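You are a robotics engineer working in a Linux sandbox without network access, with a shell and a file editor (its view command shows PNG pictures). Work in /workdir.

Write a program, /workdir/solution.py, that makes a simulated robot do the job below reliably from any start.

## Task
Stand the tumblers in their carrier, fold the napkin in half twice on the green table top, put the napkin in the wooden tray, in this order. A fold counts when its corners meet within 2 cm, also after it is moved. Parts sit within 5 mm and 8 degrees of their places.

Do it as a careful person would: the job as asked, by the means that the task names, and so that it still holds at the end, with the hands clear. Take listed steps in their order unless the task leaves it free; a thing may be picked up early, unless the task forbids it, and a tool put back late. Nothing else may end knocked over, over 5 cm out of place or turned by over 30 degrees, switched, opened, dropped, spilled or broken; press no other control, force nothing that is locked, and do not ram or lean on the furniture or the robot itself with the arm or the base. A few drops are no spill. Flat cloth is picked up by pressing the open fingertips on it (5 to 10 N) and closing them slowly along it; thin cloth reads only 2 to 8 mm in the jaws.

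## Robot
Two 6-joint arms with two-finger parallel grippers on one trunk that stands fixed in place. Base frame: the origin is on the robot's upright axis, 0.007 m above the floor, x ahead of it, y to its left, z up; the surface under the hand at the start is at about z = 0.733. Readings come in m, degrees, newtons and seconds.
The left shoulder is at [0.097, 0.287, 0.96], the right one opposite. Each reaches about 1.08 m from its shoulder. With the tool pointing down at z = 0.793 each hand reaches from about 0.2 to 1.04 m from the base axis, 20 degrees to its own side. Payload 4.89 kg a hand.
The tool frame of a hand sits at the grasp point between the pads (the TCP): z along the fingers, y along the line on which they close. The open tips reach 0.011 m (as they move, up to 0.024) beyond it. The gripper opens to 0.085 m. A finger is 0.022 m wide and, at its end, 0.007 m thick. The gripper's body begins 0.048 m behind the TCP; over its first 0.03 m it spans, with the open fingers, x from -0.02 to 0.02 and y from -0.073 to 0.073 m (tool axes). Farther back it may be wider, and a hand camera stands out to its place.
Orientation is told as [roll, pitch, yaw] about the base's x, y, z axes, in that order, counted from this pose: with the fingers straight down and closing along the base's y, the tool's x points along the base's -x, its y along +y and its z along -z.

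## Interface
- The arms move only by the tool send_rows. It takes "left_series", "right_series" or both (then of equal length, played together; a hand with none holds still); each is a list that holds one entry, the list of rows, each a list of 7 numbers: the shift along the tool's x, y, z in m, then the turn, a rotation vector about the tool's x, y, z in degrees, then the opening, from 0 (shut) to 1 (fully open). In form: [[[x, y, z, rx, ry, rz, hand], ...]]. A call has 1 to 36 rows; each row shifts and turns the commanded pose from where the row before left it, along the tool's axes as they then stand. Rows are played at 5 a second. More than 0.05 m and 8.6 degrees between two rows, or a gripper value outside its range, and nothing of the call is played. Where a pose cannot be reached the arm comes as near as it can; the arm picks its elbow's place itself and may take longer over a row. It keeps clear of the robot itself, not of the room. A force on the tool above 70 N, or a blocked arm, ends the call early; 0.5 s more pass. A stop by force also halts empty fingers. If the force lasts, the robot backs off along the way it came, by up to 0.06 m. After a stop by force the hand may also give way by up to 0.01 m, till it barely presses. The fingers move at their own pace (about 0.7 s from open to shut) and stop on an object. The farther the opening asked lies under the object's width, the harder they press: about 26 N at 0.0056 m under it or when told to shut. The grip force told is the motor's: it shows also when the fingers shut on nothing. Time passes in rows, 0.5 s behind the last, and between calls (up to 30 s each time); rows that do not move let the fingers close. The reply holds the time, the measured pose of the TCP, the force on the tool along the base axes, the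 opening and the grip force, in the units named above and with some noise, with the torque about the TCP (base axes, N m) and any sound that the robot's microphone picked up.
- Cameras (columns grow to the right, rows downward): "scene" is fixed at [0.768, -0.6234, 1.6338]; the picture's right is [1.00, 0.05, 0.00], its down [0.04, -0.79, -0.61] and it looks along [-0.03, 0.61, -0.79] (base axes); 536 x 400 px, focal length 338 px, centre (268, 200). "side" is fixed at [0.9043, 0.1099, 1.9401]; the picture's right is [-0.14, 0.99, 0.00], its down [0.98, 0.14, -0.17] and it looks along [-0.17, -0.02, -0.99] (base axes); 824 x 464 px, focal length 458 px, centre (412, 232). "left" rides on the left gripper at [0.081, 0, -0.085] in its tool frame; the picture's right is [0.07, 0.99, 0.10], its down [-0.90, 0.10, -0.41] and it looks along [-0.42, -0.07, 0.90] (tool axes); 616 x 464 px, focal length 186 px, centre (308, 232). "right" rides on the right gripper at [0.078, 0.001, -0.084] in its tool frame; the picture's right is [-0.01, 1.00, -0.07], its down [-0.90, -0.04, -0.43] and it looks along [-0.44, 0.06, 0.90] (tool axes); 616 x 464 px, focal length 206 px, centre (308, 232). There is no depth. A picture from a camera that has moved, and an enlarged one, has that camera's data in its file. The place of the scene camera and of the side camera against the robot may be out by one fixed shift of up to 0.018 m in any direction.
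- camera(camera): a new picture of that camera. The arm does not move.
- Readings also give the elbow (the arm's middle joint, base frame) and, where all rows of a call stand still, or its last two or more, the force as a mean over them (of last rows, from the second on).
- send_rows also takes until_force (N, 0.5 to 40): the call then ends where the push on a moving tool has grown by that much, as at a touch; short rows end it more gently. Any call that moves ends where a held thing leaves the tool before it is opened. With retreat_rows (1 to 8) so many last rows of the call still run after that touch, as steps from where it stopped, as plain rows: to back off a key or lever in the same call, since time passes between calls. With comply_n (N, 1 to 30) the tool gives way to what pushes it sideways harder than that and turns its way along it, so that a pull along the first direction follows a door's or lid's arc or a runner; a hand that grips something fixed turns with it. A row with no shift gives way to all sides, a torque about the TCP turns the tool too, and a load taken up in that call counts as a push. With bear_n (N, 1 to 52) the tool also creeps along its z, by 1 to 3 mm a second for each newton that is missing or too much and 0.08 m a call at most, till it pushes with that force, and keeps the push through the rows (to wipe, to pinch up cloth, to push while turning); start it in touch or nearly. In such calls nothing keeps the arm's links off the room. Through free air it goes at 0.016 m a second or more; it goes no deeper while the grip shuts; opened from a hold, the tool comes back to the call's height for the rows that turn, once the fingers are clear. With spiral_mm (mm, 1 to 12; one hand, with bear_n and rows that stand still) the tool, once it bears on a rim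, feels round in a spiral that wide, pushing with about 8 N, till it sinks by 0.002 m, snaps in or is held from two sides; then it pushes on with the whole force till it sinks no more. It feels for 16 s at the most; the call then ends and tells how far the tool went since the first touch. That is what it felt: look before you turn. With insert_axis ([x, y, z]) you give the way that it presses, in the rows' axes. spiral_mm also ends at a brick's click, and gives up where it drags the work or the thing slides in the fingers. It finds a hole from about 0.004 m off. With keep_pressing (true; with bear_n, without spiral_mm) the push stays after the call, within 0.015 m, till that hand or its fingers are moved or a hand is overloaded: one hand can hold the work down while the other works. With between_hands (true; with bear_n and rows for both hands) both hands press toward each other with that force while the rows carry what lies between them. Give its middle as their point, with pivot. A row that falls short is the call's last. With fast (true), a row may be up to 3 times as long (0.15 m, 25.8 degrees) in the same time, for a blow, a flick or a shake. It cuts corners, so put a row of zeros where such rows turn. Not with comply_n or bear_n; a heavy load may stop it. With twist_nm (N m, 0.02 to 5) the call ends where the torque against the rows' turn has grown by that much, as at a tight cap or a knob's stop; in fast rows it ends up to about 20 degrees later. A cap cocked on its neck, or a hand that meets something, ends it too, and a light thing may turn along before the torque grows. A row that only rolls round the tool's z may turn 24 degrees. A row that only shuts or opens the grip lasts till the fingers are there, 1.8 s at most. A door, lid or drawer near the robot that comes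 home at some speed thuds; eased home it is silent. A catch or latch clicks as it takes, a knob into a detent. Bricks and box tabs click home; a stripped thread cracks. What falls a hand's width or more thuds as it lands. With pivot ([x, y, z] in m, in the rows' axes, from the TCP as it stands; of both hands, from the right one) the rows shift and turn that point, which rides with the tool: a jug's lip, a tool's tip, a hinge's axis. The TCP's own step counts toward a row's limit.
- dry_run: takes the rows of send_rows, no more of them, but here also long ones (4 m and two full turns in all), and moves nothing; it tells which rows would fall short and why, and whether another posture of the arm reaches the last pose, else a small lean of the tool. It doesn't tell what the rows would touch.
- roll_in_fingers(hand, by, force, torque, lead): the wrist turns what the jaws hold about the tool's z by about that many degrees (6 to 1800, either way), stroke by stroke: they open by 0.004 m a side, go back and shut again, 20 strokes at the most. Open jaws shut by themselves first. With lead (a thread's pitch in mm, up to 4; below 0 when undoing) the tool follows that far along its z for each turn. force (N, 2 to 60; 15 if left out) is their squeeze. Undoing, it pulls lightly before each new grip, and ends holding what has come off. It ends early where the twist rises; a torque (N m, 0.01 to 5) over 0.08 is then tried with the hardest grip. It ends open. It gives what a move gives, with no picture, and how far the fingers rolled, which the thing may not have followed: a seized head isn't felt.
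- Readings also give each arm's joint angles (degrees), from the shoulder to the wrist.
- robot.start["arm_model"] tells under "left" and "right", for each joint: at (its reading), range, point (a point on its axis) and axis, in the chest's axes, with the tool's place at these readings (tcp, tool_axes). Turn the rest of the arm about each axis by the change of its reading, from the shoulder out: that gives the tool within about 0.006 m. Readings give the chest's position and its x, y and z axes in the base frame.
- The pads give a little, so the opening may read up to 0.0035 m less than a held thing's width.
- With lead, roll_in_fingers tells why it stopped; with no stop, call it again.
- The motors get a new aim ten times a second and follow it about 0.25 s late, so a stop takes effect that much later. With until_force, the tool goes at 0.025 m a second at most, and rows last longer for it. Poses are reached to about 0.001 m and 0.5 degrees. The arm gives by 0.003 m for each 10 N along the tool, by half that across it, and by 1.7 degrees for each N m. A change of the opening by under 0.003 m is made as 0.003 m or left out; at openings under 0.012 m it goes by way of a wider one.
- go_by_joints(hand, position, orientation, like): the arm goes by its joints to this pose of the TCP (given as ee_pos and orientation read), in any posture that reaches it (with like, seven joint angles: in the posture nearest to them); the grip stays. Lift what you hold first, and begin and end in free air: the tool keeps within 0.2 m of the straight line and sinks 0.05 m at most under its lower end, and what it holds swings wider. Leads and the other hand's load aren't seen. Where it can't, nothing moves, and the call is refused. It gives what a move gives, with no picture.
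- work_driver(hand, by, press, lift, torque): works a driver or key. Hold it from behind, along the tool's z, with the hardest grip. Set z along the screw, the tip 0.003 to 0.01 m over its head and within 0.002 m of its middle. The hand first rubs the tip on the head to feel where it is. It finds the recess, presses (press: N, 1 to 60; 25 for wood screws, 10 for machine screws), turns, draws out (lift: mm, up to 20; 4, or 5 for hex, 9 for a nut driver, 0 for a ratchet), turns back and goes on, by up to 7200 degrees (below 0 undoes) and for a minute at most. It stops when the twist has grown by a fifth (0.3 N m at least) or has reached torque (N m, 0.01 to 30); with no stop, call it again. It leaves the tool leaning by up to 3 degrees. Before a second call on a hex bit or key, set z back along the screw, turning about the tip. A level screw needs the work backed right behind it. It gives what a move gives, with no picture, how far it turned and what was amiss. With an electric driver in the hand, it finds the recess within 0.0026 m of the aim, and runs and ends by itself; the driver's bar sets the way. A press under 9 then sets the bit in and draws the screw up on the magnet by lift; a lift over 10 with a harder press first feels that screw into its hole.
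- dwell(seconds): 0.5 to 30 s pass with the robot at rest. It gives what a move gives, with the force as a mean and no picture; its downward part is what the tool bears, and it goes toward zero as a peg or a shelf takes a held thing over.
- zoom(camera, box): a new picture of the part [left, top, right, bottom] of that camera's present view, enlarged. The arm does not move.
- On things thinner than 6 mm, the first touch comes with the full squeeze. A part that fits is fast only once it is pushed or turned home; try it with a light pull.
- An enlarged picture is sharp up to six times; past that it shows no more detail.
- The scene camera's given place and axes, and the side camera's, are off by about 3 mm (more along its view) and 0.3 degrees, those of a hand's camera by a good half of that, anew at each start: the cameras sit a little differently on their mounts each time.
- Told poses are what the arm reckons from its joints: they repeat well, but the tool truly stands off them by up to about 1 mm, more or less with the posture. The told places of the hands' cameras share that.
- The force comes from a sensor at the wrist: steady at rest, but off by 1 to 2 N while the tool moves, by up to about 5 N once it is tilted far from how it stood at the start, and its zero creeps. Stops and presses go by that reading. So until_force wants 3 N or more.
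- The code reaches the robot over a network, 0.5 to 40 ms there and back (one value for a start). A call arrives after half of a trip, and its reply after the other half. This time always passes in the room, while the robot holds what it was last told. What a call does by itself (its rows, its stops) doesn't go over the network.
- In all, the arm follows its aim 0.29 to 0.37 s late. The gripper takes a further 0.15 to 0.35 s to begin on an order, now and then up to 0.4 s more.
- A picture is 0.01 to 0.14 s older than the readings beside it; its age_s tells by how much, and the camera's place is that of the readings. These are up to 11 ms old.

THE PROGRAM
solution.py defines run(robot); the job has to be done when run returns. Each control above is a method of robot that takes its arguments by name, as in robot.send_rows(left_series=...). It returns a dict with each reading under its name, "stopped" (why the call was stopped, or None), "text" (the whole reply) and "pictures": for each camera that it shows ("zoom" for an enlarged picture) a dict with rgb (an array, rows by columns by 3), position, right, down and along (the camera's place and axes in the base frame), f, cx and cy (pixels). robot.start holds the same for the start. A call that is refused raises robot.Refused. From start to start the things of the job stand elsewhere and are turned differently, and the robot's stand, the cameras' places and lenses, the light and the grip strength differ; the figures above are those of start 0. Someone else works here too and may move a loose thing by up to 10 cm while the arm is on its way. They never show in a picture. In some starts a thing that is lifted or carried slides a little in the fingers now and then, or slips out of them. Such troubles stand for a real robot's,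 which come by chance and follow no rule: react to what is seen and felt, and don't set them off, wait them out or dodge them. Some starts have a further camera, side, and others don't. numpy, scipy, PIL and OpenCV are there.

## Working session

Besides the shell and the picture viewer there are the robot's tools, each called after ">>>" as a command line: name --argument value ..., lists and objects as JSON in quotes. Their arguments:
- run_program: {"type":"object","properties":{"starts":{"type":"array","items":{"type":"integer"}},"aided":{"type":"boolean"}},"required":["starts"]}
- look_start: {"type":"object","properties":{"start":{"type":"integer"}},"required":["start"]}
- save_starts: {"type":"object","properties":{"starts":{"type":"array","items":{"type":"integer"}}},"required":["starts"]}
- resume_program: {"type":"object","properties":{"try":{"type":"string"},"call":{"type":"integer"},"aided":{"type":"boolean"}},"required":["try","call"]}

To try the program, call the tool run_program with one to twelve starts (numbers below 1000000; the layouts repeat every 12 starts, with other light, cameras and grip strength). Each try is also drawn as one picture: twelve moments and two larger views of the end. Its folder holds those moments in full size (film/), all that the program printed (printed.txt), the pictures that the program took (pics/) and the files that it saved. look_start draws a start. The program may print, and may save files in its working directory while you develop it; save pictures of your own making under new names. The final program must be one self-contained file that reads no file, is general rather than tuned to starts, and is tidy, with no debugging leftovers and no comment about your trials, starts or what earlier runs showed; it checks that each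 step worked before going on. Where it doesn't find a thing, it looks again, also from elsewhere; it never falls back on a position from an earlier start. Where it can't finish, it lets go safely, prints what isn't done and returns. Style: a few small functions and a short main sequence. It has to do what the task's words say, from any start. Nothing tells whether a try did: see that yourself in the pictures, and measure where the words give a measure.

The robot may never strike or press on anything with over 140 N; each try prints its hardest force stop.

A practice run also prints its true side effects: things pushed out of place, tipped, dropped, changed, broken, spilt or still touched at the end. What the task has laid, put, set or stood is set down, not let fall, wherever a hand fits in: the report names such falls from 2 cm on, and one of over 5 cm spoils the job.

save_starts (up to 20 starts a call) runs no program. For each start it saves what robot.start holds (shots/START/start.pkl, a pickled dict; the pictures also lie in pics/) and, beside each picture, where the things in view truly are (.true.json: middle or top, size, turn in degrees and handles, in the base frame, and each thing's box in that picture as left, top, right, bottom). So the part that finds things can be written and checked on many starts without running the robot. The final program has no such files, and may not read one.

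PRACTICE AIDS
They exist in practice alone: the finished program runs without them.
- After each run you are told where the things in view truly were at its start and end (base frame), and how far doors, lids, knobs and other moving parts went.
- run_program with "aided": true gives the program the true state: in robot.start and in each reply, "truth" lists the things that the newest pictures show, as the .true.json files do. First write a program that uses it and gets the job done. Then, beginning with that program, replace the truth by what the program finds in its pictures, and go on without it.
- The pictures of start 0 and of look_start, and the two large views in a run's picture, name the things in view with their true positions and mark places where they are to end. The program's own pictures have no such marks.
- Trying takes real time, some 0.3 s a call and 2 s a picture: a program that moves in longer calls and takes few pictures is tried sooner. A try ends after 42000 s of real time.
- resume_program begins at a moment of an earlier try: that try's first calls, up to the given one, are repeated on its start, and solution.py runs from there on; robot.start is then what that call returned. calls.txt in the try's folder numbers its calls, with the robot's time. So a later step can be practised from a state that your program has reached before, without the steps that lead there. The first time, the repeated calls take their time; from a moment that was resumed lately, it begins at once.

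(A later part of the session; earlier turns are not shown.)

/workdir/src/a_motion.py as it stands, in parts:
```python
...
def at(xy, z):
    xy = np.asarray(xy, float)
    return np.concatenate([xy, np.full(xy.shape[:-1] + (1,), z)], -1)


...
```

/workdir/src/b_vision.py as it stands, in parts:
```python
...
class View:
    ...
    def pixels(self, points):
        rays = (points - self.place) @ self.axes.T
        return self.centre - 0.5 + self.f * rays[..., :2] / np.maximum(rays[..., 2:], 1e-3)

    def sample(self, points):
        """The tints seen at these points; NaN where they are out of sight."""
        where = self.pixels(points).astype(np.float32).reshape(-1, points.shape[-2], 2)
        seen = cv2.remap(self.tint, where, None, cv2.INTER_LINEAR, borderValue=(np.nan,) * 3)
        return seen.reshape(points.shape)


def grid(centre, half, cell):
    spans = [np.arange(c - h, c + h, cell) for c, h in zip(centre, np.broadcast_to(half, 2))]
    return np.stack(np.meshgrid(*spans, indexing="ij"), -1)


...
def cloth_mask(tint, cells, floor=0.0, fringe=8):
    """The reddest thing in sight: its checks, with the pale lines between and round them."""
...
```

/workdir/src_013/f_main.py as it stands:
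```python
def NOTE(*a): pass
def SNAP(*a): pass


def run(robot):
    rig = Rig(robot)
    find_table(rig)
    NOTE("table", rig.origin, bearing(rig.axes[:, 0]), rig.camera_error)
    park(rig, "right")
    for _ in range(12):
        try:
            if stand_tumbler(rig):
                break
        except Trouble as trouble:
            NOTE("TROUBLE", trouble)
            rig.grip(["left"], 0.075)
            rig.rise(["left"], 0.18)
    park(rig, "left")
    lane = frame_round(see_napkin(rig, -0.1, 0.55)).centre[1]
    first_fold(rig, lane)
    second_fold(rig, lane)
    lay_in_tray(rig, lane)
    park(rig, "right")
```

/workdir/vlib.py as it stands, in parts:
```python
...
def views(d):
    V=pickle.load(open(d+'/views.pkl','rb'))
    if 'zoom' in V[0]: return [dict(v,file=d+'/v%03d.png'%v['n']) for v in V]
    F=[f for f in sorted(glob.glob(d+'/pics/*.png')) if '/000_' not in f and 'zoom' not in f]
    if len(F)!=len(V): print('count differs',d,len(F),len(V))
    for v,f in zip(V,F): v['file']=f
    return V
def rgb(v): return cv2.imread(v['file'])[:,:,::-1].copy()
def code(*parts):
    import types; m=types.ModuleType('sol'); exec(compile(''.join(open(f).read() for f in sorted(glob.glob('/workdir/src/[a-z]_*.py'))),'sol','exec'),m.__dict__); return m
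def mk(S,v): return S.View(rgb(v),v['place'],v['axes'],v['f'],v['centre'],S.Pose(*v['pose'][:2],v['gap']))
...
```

View /workdir/v/a.png

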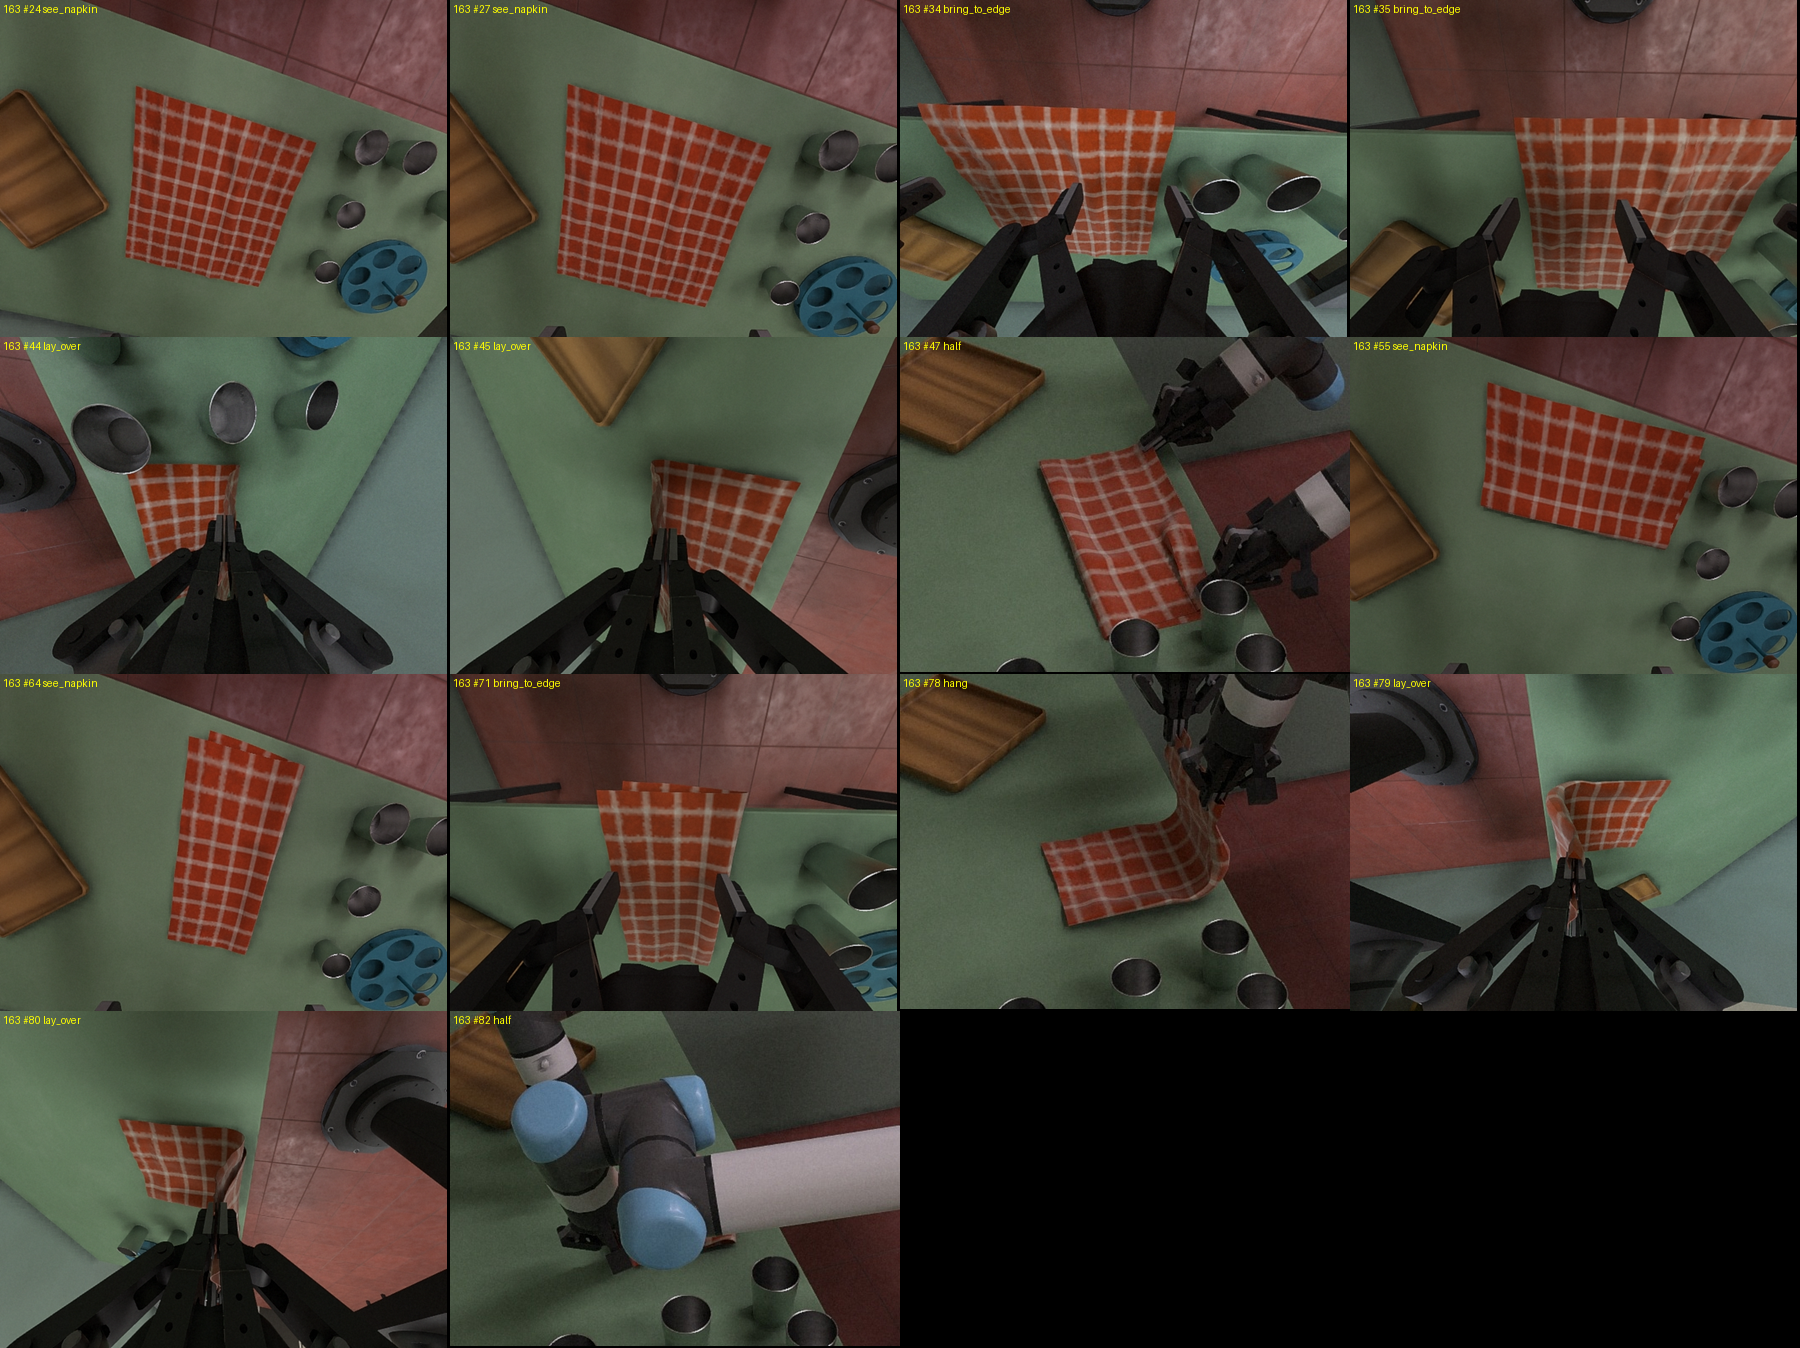

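```bash
cd /workdir && python3 - <<'EOF'
from vlib import *
S=code(); ims=[]
V={v['n']:v for v in views('runs/016_start163')}
for n,c,h in ((45,[0.1,-0.24],0.1),(27,[0.4,-0.24],0.1),(27,[0.4,0.0],0.1)):
    view=mk(S,V[n]); cells=S.grid(c,h,0.002); t=view.sample(S.at(cells,0.003)); m=S.cloth_mask(t,cells)
    px=view.pixels(S.at(cells,0.003)).astype(np.float32); im=cv2.remap(rgb(V[n]),px,None,cv2.INTER_LINEAR)
    im=cv2.resize(im,None,fx=4,fy=4); M=cv2.resize(m.astype(np.uint8),None,fx=4,fy=4,interpolation=0)
    cv2.drawContours(im,cv2.findContours(M,0,1)[0],-1,(0,255,255),1); ims.append(im[:400,:400])
    if n==45: print(t[25,20:50].round(2).T)
cv2.imwrite('v/a.png',np.hstack(ims)[:,:,::-1])
EOF
```

```text
[[ 0.02  0.04  0.04  0.03  0.03  0.04  0.03  0.05  0.05  0.05  0.07  0.21  0.62  0.86  0.89  0.9   0.94  0.7   0.44  0.37  0.35  0.4   0.56  0.62  0.59  0.6   0.61  0.59  0.57  0.55]
 [ 0.02  0.04  0.04  0.04  0.03  0.04  0.03  0.04  0.05  0.06  0.07  0.05 -0.05 -0.16 -0.2  -0.2  -0.21 -0.05  0.08  0.11  0.11  0.11  0.05  0.02  0.03  0.02  0.01  0.02  0.04  0.06]
 [-0.13 -0.12 -0.11 -0.1  -0.12 -0.15 -0.19 -0.23 -0.29 -0.38 -0.48 -0.55 -0.49 -0.54 -0.56 -0.57 -0.62 -0.32  0.03  0.1   0.11  0.09 -0.11 -0.17 -0.12 -0.11 -0.11 -0.08 -0.05 -0.03]]
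```

View /workdir/v/a.png

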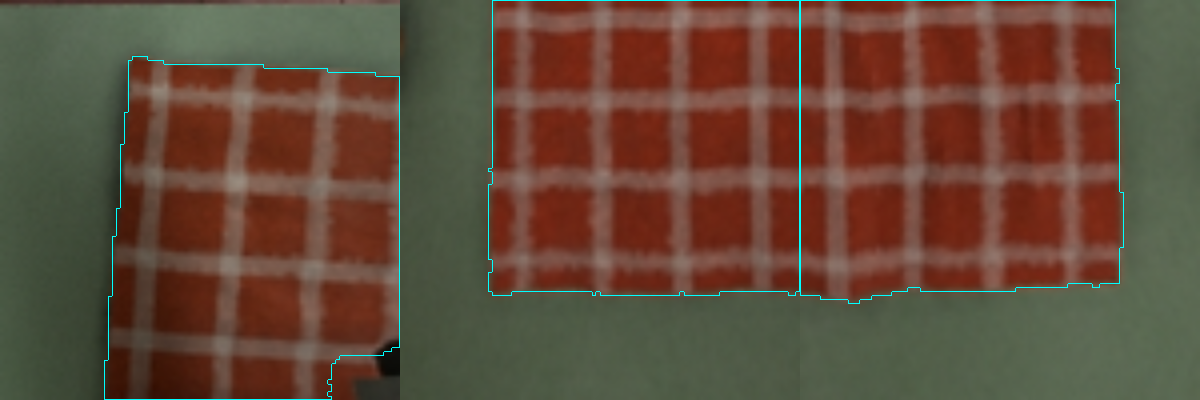

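```bash
cd /workdir && ls && cat build.sh && wc -l src/* dev/* && cat src/a_motion.py
```

```text
build.sh
dev
ev1.py
ev2.py
ev3.py
lg.sh
mont.py
nap.py
ng.sh
pics
runs
shots
show.sh
solution.py
src
src_013
start0
summ.py
v
vlib.py
#!/bin/bash
# build.sh [extra dev files] : src/*.py + dev/wrap.py (+extras) -> solution.py
cd /workdir; cat src/[a-z]_*.py dev/wrap.py "$@" > solution.py && python3 -m pyflakes solution.py 2>/dev/null | grep -v "imported but\|redefinition\|never used"; python3 -c "import ast;ast.parse(open('solution.py').read())"
  174 src/a_motion.py
  263 src/b_vision.py
   71 src/c_table.py
  186 src/d_tumblers.py
  194 src/e_napkin.py
   47 src/f_main.py
   30 dev/e1.py
   44 dev/e2.py
   82 dev/e3.py
   41 dev/e4.py
   25 dev/e5.py
   82 dev/e6.py
    4 dev/ids.py
   79 dev/lib0.py
   44 dev/lib1.py
    7 dev/mkids.py
    4 dev/n1.py
   78 dev/t1.py
   51 dev/t2.py
   12 dev/t3.py
   62 dev/wrap.py
 1580 total
"""Stand the tumblers in their carrier, fold the napkin twice and lay it in the tray.

Once the table is found, all places are in its frame: x inward from the near edge,
y along that edge to the left, z up from the top. Metres and degrees throughout.
"""
from collections import namedtuple
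from itertools import islice

import cv2
import numpy as np
from scipy import ndimage, optimize
from scipy.spatial.transform import Rotation

SIDE = {"left": 1, "right": -1}
OPEN = 0.085
UP = np.array([0.0, 0.0, 1.0])
FINGERS_DOWN = np.diag([-1.0, 1.0, -1.0])

Pose = namedtuple("Pose", "tcp axes width")


class Trouble(Exception):
    """A step did not work."""


# ---------------------------------------------------------------- moving

def spin(axis, angle):
    return Rotation.from_euler(axis, angle, degrees=True).as_matrix()


def unit(angle):
    return np.stack([np.cos(np.radians(angle)), np.sin(np.radians(angle))], -1)


def bearing(v):
    return np.degrees(np.arctan2(v[1], v[0]))


def wrap(angle, period=360):
    return (angle + period / 2) % period - period / 2


def at(xy, z):
    xy = np.asarray(xy, float)
    return np.concatenate([xy, np.full(xy.shape[:-1] + (1,), z)], -1)


def attitude(yaw, lean=0.0):
    """Tool axes: the fingers lean toward the bearing yaw and close across it."""
    return spin("z", yaw) @ spin("y", -lean) @ FINGERS_DOWN


def tip_reach(width):
    """How far the fingertips, which move on an arc, stand out beyond the TCP."""
    return 0.024 - 0.057 + np.sqrt(0.057 ** 2 - (width / 2 - 0.005) ** 2)


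def tips(point, axes, width, shut_to=None):
    """The pose with the fingertips at this point (once they have shut to shut_to)."""
    reach = tip_reach(width if shut_to is None else shut_to)
    return Pose(np.asarray(point, float) - axes[:, 2] * reach, axes, width)


def yaw_of(pose):
    return wrap(bearing(pose.axes[:, 1]) - 90)


def shifted(pose, by):
    return pose._replace(tcp=pose.tcp + by)


def rows_between(a, b, count):
    turn = Rotation.from_matrix(a.axes.T @ b.axes).as_rotvec(degrees=True) / count
    frames = a.axes @ Rotation.from_rotvec(np.outer(range(count), turn), degrees=True).as_matrix()
    step = (b.tcp - a.tcp) / count
    return [[*map(float, step @ f), *map(float, turn), min(float(b.width) / OPEN, 1.0)] for f in frames]


class Rig:
    """The robot, seen from the table's frame."""

    def __init__(self, robot):
        self.robot, self.reading = robot, robot.start
        self.origin, self.axes = np.array([0.6, 0.0, 0.735]), np.eye(3)
        self.width = dict.fromkeys(SIDE, OPEN)
        self.camera_error = dict.fromkeys(SIDE, np.zeros(3))

    def local(self, point):
        return (np.asarray(point) - self.origin) @ self.axes

    def pose(self, hand):
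        axes = self.axes.T @ spin("xyz", self.reading[hand + "_orientation"]) @ FINGERS_DOWN
        return Pose(self.local(self.reading[hand + "_ee_pos"]), axes, self.width[hand])

    def gap(self, hand):
        return self.reading[hand + "_grip_width"]

    def push(self, hands):
        return np.array([self.reading[hand + "_force"][2] for hand in hands])

    def holds(self, hand):
        return self.gap(hand) > self.width[hand] + 0.003

    def reaches(self, hand, pose):
        """Whether upper arm and forearm span the way from the shoulder to the wrist."""
        wrist = pose.tcp - 0.242 * pose.axes[:, 2] - self.local([0.06, 0.42 * SIDE[hand], 0.96])
        offset = np.degrees(np.arcsin(0.1335 / max(np.hypot(*wrist[:2]), 0.1335)))
        normal = at(unit(bearing(wrist) + SIDE[hand] * offset + 90), 0)
        link = np.cross(pose.axes[:, 2], normal)
        wrist = wrist - 0.1 * link / np.linalg.norm(link)
        return np.linalg.norm(wrist - normal * (wrist @ normal)) < 0.805

    def within_reach(self, hand, pose):
        """The pose, drawn toward the robot as far as the arm needs."""
        nearer = (shifted(pose, [-back, 0, 0]) for back in np.arange(0, 0.25, 0.005))
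        return next((other for other in nearer if self.reaches(hand, other)), pose)

    def move(self, *stages, step=0.045, **options):
        """Go through the stages, each a pose for one or both hands, in straight lines."""
        last = {hand: self.pose(hand) for hand in stages[0]}
        rows = {hand: [] for hand in last}
        for stage in stages:
            count = 1 + int(max(max(
                np.linalg.norm(pose.tcp - last[hand].tcp) / step,
                Rotation.from_matrix(last[hand].axes.T @ pose.axes).magnitude() / np.radians(8),
            ) for hand, pose in stage.items()))
            for hand, pose in stage.items():
                rows[hand] += rows_between(last[hand], pose, count)
            last = stage
        for first in range(0, len(rows[hand]), 36):
            series = {hand + "_series": [part[first:first + 36]] for hand, part in rows.items()}
            self.reading = self.robot.send_rows(**series, **options)
            self.width.update({hand: series[hand + "_series"][0][-1][6] * OPEN for hand in rows})
            if self.reading["stopped"]:
                break
        return all(np.linalg.norm(self.pose(hand).tcp - pose.tcp) < 0.004 for hand, pose in last.items())

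    def go(self, *stages, **options):
        """A move that has to arrive."""
        if not self.move(*stages, **options) and (self.reading["stopped"] or not self.move(stages[-1], until_force=10)):
            raise Trouble(self.reading["stopped"] or "a hand did not get to its place")

    def travel(self, hand, pose, *then):
        """Cross free air to the pose, keeping in reach and within the wrist's range, then go straight on."""
        start, end = self.pose(hand), self.within_reach(hand, pose)
        halfway = Pose((start.tcp + end.tcp) / 2, spin("z", (yaw_of(start) - yaw_of(end)) / 2) @ end.axes, end.width)
        self.go(*[{hand: p} for p in (self.within_reach(hand, halfway), end, *then)])

    def grip(self, hands, width, rows=1, **options):
        self.move(*[{hand: self.pose(hand)._replace(width=width) for hand in hands}] * rows, **options)

    def rise(self, hands, height):
        poses = {hand: self.pose(hand) for hand in hands}
        stage = {hand: shifted(pose, UP * max(height - pose.tcp[2], 0)) for hand, pose in poses.items()}
        if not self.move(stage):
            self.go(stage)

    def view(self, hand, shot):
        pose = self.pose(hand)._replace(width=self.gap(hand))
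        place = self.local(shot["position"]) - pose.axes @ self.camera_error[hand]
        axes = np.array([shot["right"], shot["down"], shot["along"]]) @ self.axes
        return View(shot["rgb"], place, axes, shot["f"], [shot["cx"], shot["cy"]], pose)

    def look(self, hand, target=None, radius=None):
        """A view from the hand's camera, enlarged to the circle round the target if there is one."""
        whole = self.view(hand, self.robot.camera(camera=hand)["pictures"][hand])
        if target is None:
            return whole
        seen = whole.pixels(circle(target, radius, 0.02)).clip(0, whole.tint.shape[1::-1])
        box = [int(edge) for edge in (*seen.min(0), *seen.max(0))]
        return self.view(hand, self.robot.zoom(camera=hand, box=box)["pictures"]["zoom"])
```

```bash
cd /workdir && cat src/e_napkin.py src/f_main.py src/c_table.py
```

```text
# ---------------------------------------------------------------- the napkin

OVERHANG, STAND_OFF, INSET = 0.024, 0.005, 0.019
BITE = OVERHANG - STAND_OFF


def see_napkin(rig, lane, height=0.5):
    return seek(rig, "right", find_napkin, [0.42 * height, lane], height, "napkin")


def slide(rig, cloth, presses, centre, *steps):
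    """Press open fingers on the cloth and move it; each step is its centre's place and its turn."""
    def poses(place, turn, z):
        return {hand: tips(at(place, z) + spin("z", turn) @ at(spot - centre, 0), attitude(yaw + turn), 0.076)
                for hand, (spot, yaw) in presses.items()}

    rig.go(poses(centre, 0, 0.14), poses(centre, 0, 0.035))
    tint = rig.look("right").sample(at(cloth[None, ::7], 0.003))
    if is_green(tint).sum() > 0.1 * np.isfinite(tint[..., 0]).sum():
        raise Trouble("the napkin is no longer where it was")
    free = rig.push(presses)
    rig.move(poses(centre, 0, 0.004), until_force=4)
    for _ in range(5):
        rig.grip(presses, 0.076, rows=3, bear_n=5)
        if min(rig.push(presses) - free) > 2.5:
            break
    z = np.mean([rig.pose(hand).tcp[2] for hand in presses]) - tip_reach(0.076)
    path, last = [], np.array([*centre, 0])
    for place, turn in steps:
        path += list(np.linspace(last, [*place, turn], 2 + int(abs(turn - last[2]) / 7))[1:])
        last = path[-1]
    rig.move(*[poses(point[:2], point[2], z) for point in path], step=0.015, bear_n=5)
    rig.rise(presses, 0.12)


def bring_to_edge(rig, cloth, lane):
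    """Slide the cloth until its near edge stands out over the table's; returns the y of its two corners."""
    turn = frame_round(cloth).turn
    left, right = (corner(cloth, turn, [-1, side]) for side in (1, -1))
    middle, width, turn = (left + right) / 2, np.linalg.norm(left - right), bearing(left - right) - 90
    spread = {"left": width / 2 - 0.07, "right": 0.07 - width / 2} if width > 0.3 else {"right": 0}
    presses = {hand: (middle + 0.055 * unit(turn) + across * unit(turn + 90), turn) for hand, across in spread.items()}
    slide(rig, cloth, presses, middle, ([-OVERHANG, lane], -turn))
    seen = [find_napkin(rig.look(hand)) for hand in presses]
    if any(cloth is None for cloth in seen):
        raise Trouble("the napkin is not at the table's edge")
    corners = np.array([corner(seen[0], 0, [-1, 1]), corner(seen[-1], 0, [-1, -1])])
    NOTE("seen", corners.round(4).tolist())
    if abs(corners - [[-0.02, lane + width / 2], [-0.02, lane - width / 2]]).max() > 0.012:
        raise Trouble("the napkin did not follow the fingers")
    return corners[:, 1]


def pinch(point, yaw, lean, width=0.0, splay=0.0, heading=0.0):
    """A pose with one finger over the other and the lower one's tip at this point."""
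    slope = spin("z", heading) @ spin("y", -lean)
    return tips(point + slope[:, 0] * width / 2, slope @ spin("x", splay) @ attitude(yaw), width)


def hem(xs, ys, z, lean, width=0.0):
    """Both hands side by side on the cloth's edge; their wrists spread where that is short."""
    splay = 15 if ys[0] - ys[1] < 0.22 else 0
    return {hand: pinch(np.array([x, y, z]), -90 * side, lean, width, -side * splay)
            for (hand, side), x, y in zip(SIDE.items(), np.broadcast_to(xs, 2), ys)}


def check_hold(rig, hands):
    NOTE("gaps", [rig.gap(hand) for hand in hands])
    if not all(rig.gap(hand) > 0.0003 for hand in hands):
        raise Trouble("the napkin is not between the fingers")


def take_overhang(rig, held):
    """Scoop up what stands out over the table's edge and shut on it; held(x, z, width) gives the poses."""
    rig.go(held(-0.035, 0.12, 0.046), held(-0.035, -0.024, 0.046))
    rig.go(held(-STAND_OFF, -0.024, 0.046), held(-STAND_OFF, 0.001, 0.046), step=0.01)
    rig.go(held(-STAND_OFF, 0.001, 0.02), step=0.01)
    shut = held(-STAND_OFF, 0.002, 0)
    rig.go(shut, shut, shut, step=0.01)
    rig.go(held(-STAND_OFF, 0.02, 0))
    check_hold(rig, shut)


def let_go(rig, hands, heading):
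    """Open a little and draw the fingers off the cloth's edge toward the heading, laying it flat."""
    rig.grip(hands, 0.01, rows=2)
    rig.move({hand: shifted(rig.pose(hand), at(0.04 * unit(heading), 0.005)) for hand in hands}, step=0.008)
    rig.rise(hands, 0.12)


def lay_over(rig, ys, length, way):
    """Lay the raised half on the lying one, which ends ahead (way 1) or toward the robot (way -1)."""
    check_hold(rig, SIDE)
    ends = []
    for (hand, side), y in zip(SIDE.items(), ys):
        cloth = find_napkin(rig.look(hand), grid([0.12 + 0.07 * way, y], [0.07, 0.08], 0.002))
        if cloth is None:
            raise Trouble("the napkin's lower half is not to be seen")
        ends.append(corner(cloth, 0, [way, side]))
    NOTE("ends", ends)
    ends, half = np.array(ends), length / 2 - BITE
    creases, shift = ends[:, 0] - way * length / 2, ends[:, 1].mean() - ys.mean()

    def arc(angle, lean):
        rise, run = unit(angle)
        return hem(creases + way * half * run, ys + shift * run, 0.01 + (half - 0.015) * abs(rise) ** 1.3, -way * lean * run)

    lean = next((lean for lean in range(55, 0, -5) if all(rig.reaches(*item) for item in arc(90, lean).items())), 0)
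    NOTE("lean", lean)
    rig.go(*[arc(angle, lean) for angle in range(30, 91, 10)], step=0.015)
    SNAP("half", ys.mean())
    let_go(rig, SIDE, 90 - 90 * way)
    park(rig, "left")


def first_fold(rig, ys, length):
    """Lift the napkin so that it hangs smooth, draw its far edge up onto the table and lay the near edge on it."""
    hang, half, crease = length - BITE, length / 2 - BITE, 0.03 + length / 2
    take_overhang(rig, lambda x, z, width: hem(x, ys, z, 55, width))
    way = [(0.03, 0.09, 45), (0.06, 0.25, 30), (0.02, hang + 0.03, 30), (-0.06, hang + 0.03, 30), (-0.06, hang - 0.07, 30)]
    rig.go(*[hem(x, ys, z, lean) for x, z, lean in way], step=0.025)
    rig.go(hem(crease + 0.057, ys, half, 30), step=0.02)
    rig.go(hem(crease, ys, half - 0.005, 30), hem(crease - 0.4 * half, ys, 0.85 * half, 22), step=0.015)
    lay_over(rig, ys, length, -1)


def second_fold(rig, ys, length):
    """Raise the strip's near half, drawing the other within reach, and lay it over."""
    half = length / 2 - BITE
    take_overhang(rig, lambda x, z, width: hem(x, ys, z, 55, width))
    rig.go(hem(-0.06, ys, 0.72 * half, 35), hem(0.03, ys, 0.88 * half, 10), step=0.015)
    SNAP("hang", ys.mean())
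    lay_over(rig, ys, length, 1)


def fold_napkin(rig, lane, side):
    """Take the napkin one stage further; true once it is folded twice."""
    cloth = see_napkin(rig, lane)
    shape = frame_round(cloth)
    NOTE("shape", shape, len(cloth) * 4e-6 / shape.sides.prod())
    deep, wide = shape.sides > side / 2 + 0.015
    if deep:
        ys = bring_to_edge(rig, cloth, lane) + [-INSET, INSET]
        (first_fold if wide else second_fold)(rig, ys, side - 0.005)
    elif wide:
        middle = [side / 2 + 0.015, lane]
        slide(rig, cloth, {"right": (shape.centre, shape.turn)}, shape.centre, (middle, 0), (middle, 95 - shape.turn))
    return not (deep or wide)


def turn_corners_near(rig, lane):
    """Turn the folded napkin so that its four free corners point at the robot."""
    cloth = see_napkin(rig, lane, 0.35)
    square = frame_round(cloth)
    slide(rig, cloth, {"right": (square.centre, 90)}, square.centre, ([0.14, lane], 0), ([0.14, lane], -138 - square.turn))


def carry_to_tray(rig, lane, tray):
    """Take the napkin by its four free corners and lay it down along the tray's diagonal."""
    cloth = see_napkin(rig, lane, 0.35)
    square = frame_round(cloth)
    tip = min((corner(cloth, square.turn, [-1, side]) - square.centre for side in (1, -1)), key=lambda tip: tip[0])
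    half, bite, turn = np.linalg.norm(tip), 0.031, wrap(180 - bearing(tip))
    slide(rig, cloth, {"right": (square.centre, -turn)}, square.centre, ([half - bite - STAND_OFF, lane], turn))
    heading, hang = wrap(tray.turn + 25, 90) + 20, 2 * half - bite

    def here(x, z, width=0.0, lean=55):
        return {"right": pinch(np.array([x, lane, z]), -90, lean, width)}

    def there(along, z, lean):
        return {"right": pinch(at(tray.centre + along * unit(heading), z), -90, lean, heading=heading)}

    take_overhang(rig, here)
    rig.go(here(0.04, 0.1, lean=70), here(0.12, hang + 0.05, lean=80), there(half + 0.02, hang + 0.04, 80), step=0.02)
    SNAP("carry", tray.centre[1], tray.centre[0])
    rig.go(there(half + 0.02, hang, 80), there(half - 0.06, hang - 0.035, 80),
           there(bite - half + 0.015, 0.06, 60), there(bite - half, 0.02, 45), step=0.015)
    let_go(rig, ["right"], heading + 180)


def put_in_tray(rig, lane):
    """Take the napkin to the tray, or straighten it there; true once it lies inside."""
    tray = seek(rig, "right", find_tray, [0.27, lane - 0.37], 0.45, "tray")
    NOTE("tray", tray)
    cloth = find_napkin(rig.look("right"), fringe=0)
    square = None if cloth is None else frame_round(cloth)
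    NOTE("end", square)
    if square is None or not near([square.centre], tray.centre, 0.15):
        return carry_to_tray(rig, lane, tray)
    if near([square.centre], tray.centre, 0.012) and abs(wrap(tray.turn - square.turn, 90)) < 8:
        return True
    slide(rig, cloth, {"right": (square.centre, 0)}, square.centre, (tray.centre, wrap(tray.turn - square.turn, 90)))


def NOTE(*a): pass
def SNAP(*a): pass


# ---------------------------------------------------------------- the job

def free_hands(rig):
    """Set down whatever is still held, open the fingers and raise them."""
    for hand in SIDE:
        if rig.holds(hand):
            rig.move({hand: shifted(rig.pose(hand), UP * -rig.pose(hand).tcp[2])}, until_force=5)
        rig.grip([hand], min(rig.gap(hand) + 0.012, OPEN))
        rig.rise([hand], 0.18)


def persist(rig, tries, step, *known):
    """Repeat a step, which begins by looking, until it finds its work done."""
    for _ in range(tries):
        try:
            if step(rig, *known):
                return
        except (Trouble, rig.robot.Refused) as trouble:
            print(f"Looking again, because {trouble}.")
            NOTE("TROUBLE", trouble)
            free_hands(rig)
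    raise Trouble("repeated tries did not help")


def do_napkin(rig):
    lane = seek(rig, "right", find_lane, [0.22, 0], 0.6, "napkin")
    side = frame_round(see_napkin(rig, lane, 0.58)).sides.max()
    NOTE("lane", lane, side)
    persist(rig, 8, fold_napkin, lane, side)
    turn_corners_near(rig, lane)
    persist(rig, 5, put_in_tray, lane)


def run(robot):
    rig = Rig(robot)
    find_table(rig)
    park(rig, "right")
    persist(rig, 20, stand_tumbler)
    park(rig, "left")
    do_napkin(rig)
    park(rig, "right")


# ---------------------------------------------------------------- the table

CAMERA = np.array([0.08, 0.0, -0.083])


def vantage(rig, hand, target, height):
    """A pose in reach from which the hand's camera sees the target as steeply as it can."""
    yaw = np.clip(bearing(np.subtract(target, rig.local([0.06, 0.42 * SIDE[hand], 0])[:2])), -15, 15)
    for lean in range(-8, 45, 2):
        axes, ray = attitude(yaw, lean), attitude(yaw, lean + 8)[:, 2]
        pose = Pose(at(target, 0) + ray * height / ray[2] - axes @ CAMERA, axes, OPEN)
        if rig.reaches(hand, pose):
            break
    return pose


def seek(rig, hand, find, target, height, what):
    """Look for a thing from above the target and, failing that, more widely from other places."""
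    for offset, higher, spread in (([0, 0], 0, 0.7), ([0.08, -0.1], 0.05, 1), ([-0.04, 0.12], 0.05, 1)):
        place = np.add(target, offset)
        pose = vantage(rig, hand, place, height + higher)
        rig.travel(hand, pose._replace(width=rig.width[hand]) if rig.holds(hand) else pose)
        found = find(rig.look(hand, place, spread * (height + higher)))
        if found is not None:
            return found
    raise Trouble(f"the {what} is not to be seen")


def park(rig, *hands):
    rig.rise(hands, 0.18)
    rig.go({hand: Pose(at(rig.local([0.5, 0.42 * SIDE[hand], 0])[:2], 0.25), attitude(0), OPEN) for hand in hands})


def see_edge(rig, yaw, height):
    """One point of the near edge from each hand's camera, held straight above it."""
    axes = attitude(yaw)
    rig.go({hand: Pose(np.array([0.02, 0.33 * side, height]) - axes @ CAMERA, axes, OPEN) for hand, side in SIDE.items()})
    found = [find_edge(rig.look(hand)) for hand in SIDE]
    if any(point is None for point in found):
        raise Trouble("the table's edge is not to be seen")
    return np.array(found)


def set_edge(rig, left, right):
    rig.origin = rig.origin + rig.axes @ at((left + right) / 2, 0)
    rig.axes = rig.axes @ spin("z", bearing(left - right) - 90)


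def touch_table(rig, hand):
    """Feel for the height of the top at the barest spot near the edge."""
    view = rig.look(hand)
    cells = grid([0.1, view.place[1]], [0.15, 0.35], 0.005)
    spot = tips(at(cells.reshape(-1, 2)[bare_room(view, cells).argmax()], 0), attitude(0), 0)
    rig.go({hand: shifted(spot, UP * 0.16)}, {hand: shifted(spot, UP * 0.04)})
    if rig.move({hand: shifted(spot, UP * -0.04)}, step=0.003, until_force=3):
        raise Trouble("the table top is not to be felt")
    rig.origin = rig.origin + UP * (rig.pose(hand).tcp - spot.tcp)
    rig.rise([hand], 0.16)


def find_table(rig):
    """Move the frame onto the table and learn how far each camera sits off its told place."""
    set_edge(rig, *see_edge(rig, 0, 0.45))
    touch_table(rig, "right")
    turned, ahead, opposed = (see_edge(rig, yaw, 0.27) for yaw in (90, 0, -90))
    edge = (turned + opposed) / 2
    for i, hand in enumerate(SIDE):
        rig.camera_error[hand] = rig.camera_error[hand] + [edge[i, 0] - ahead[i, 0], opposed[i, 0] - edge[i, 0], 0]
    set_edge(rig, *edge)
```

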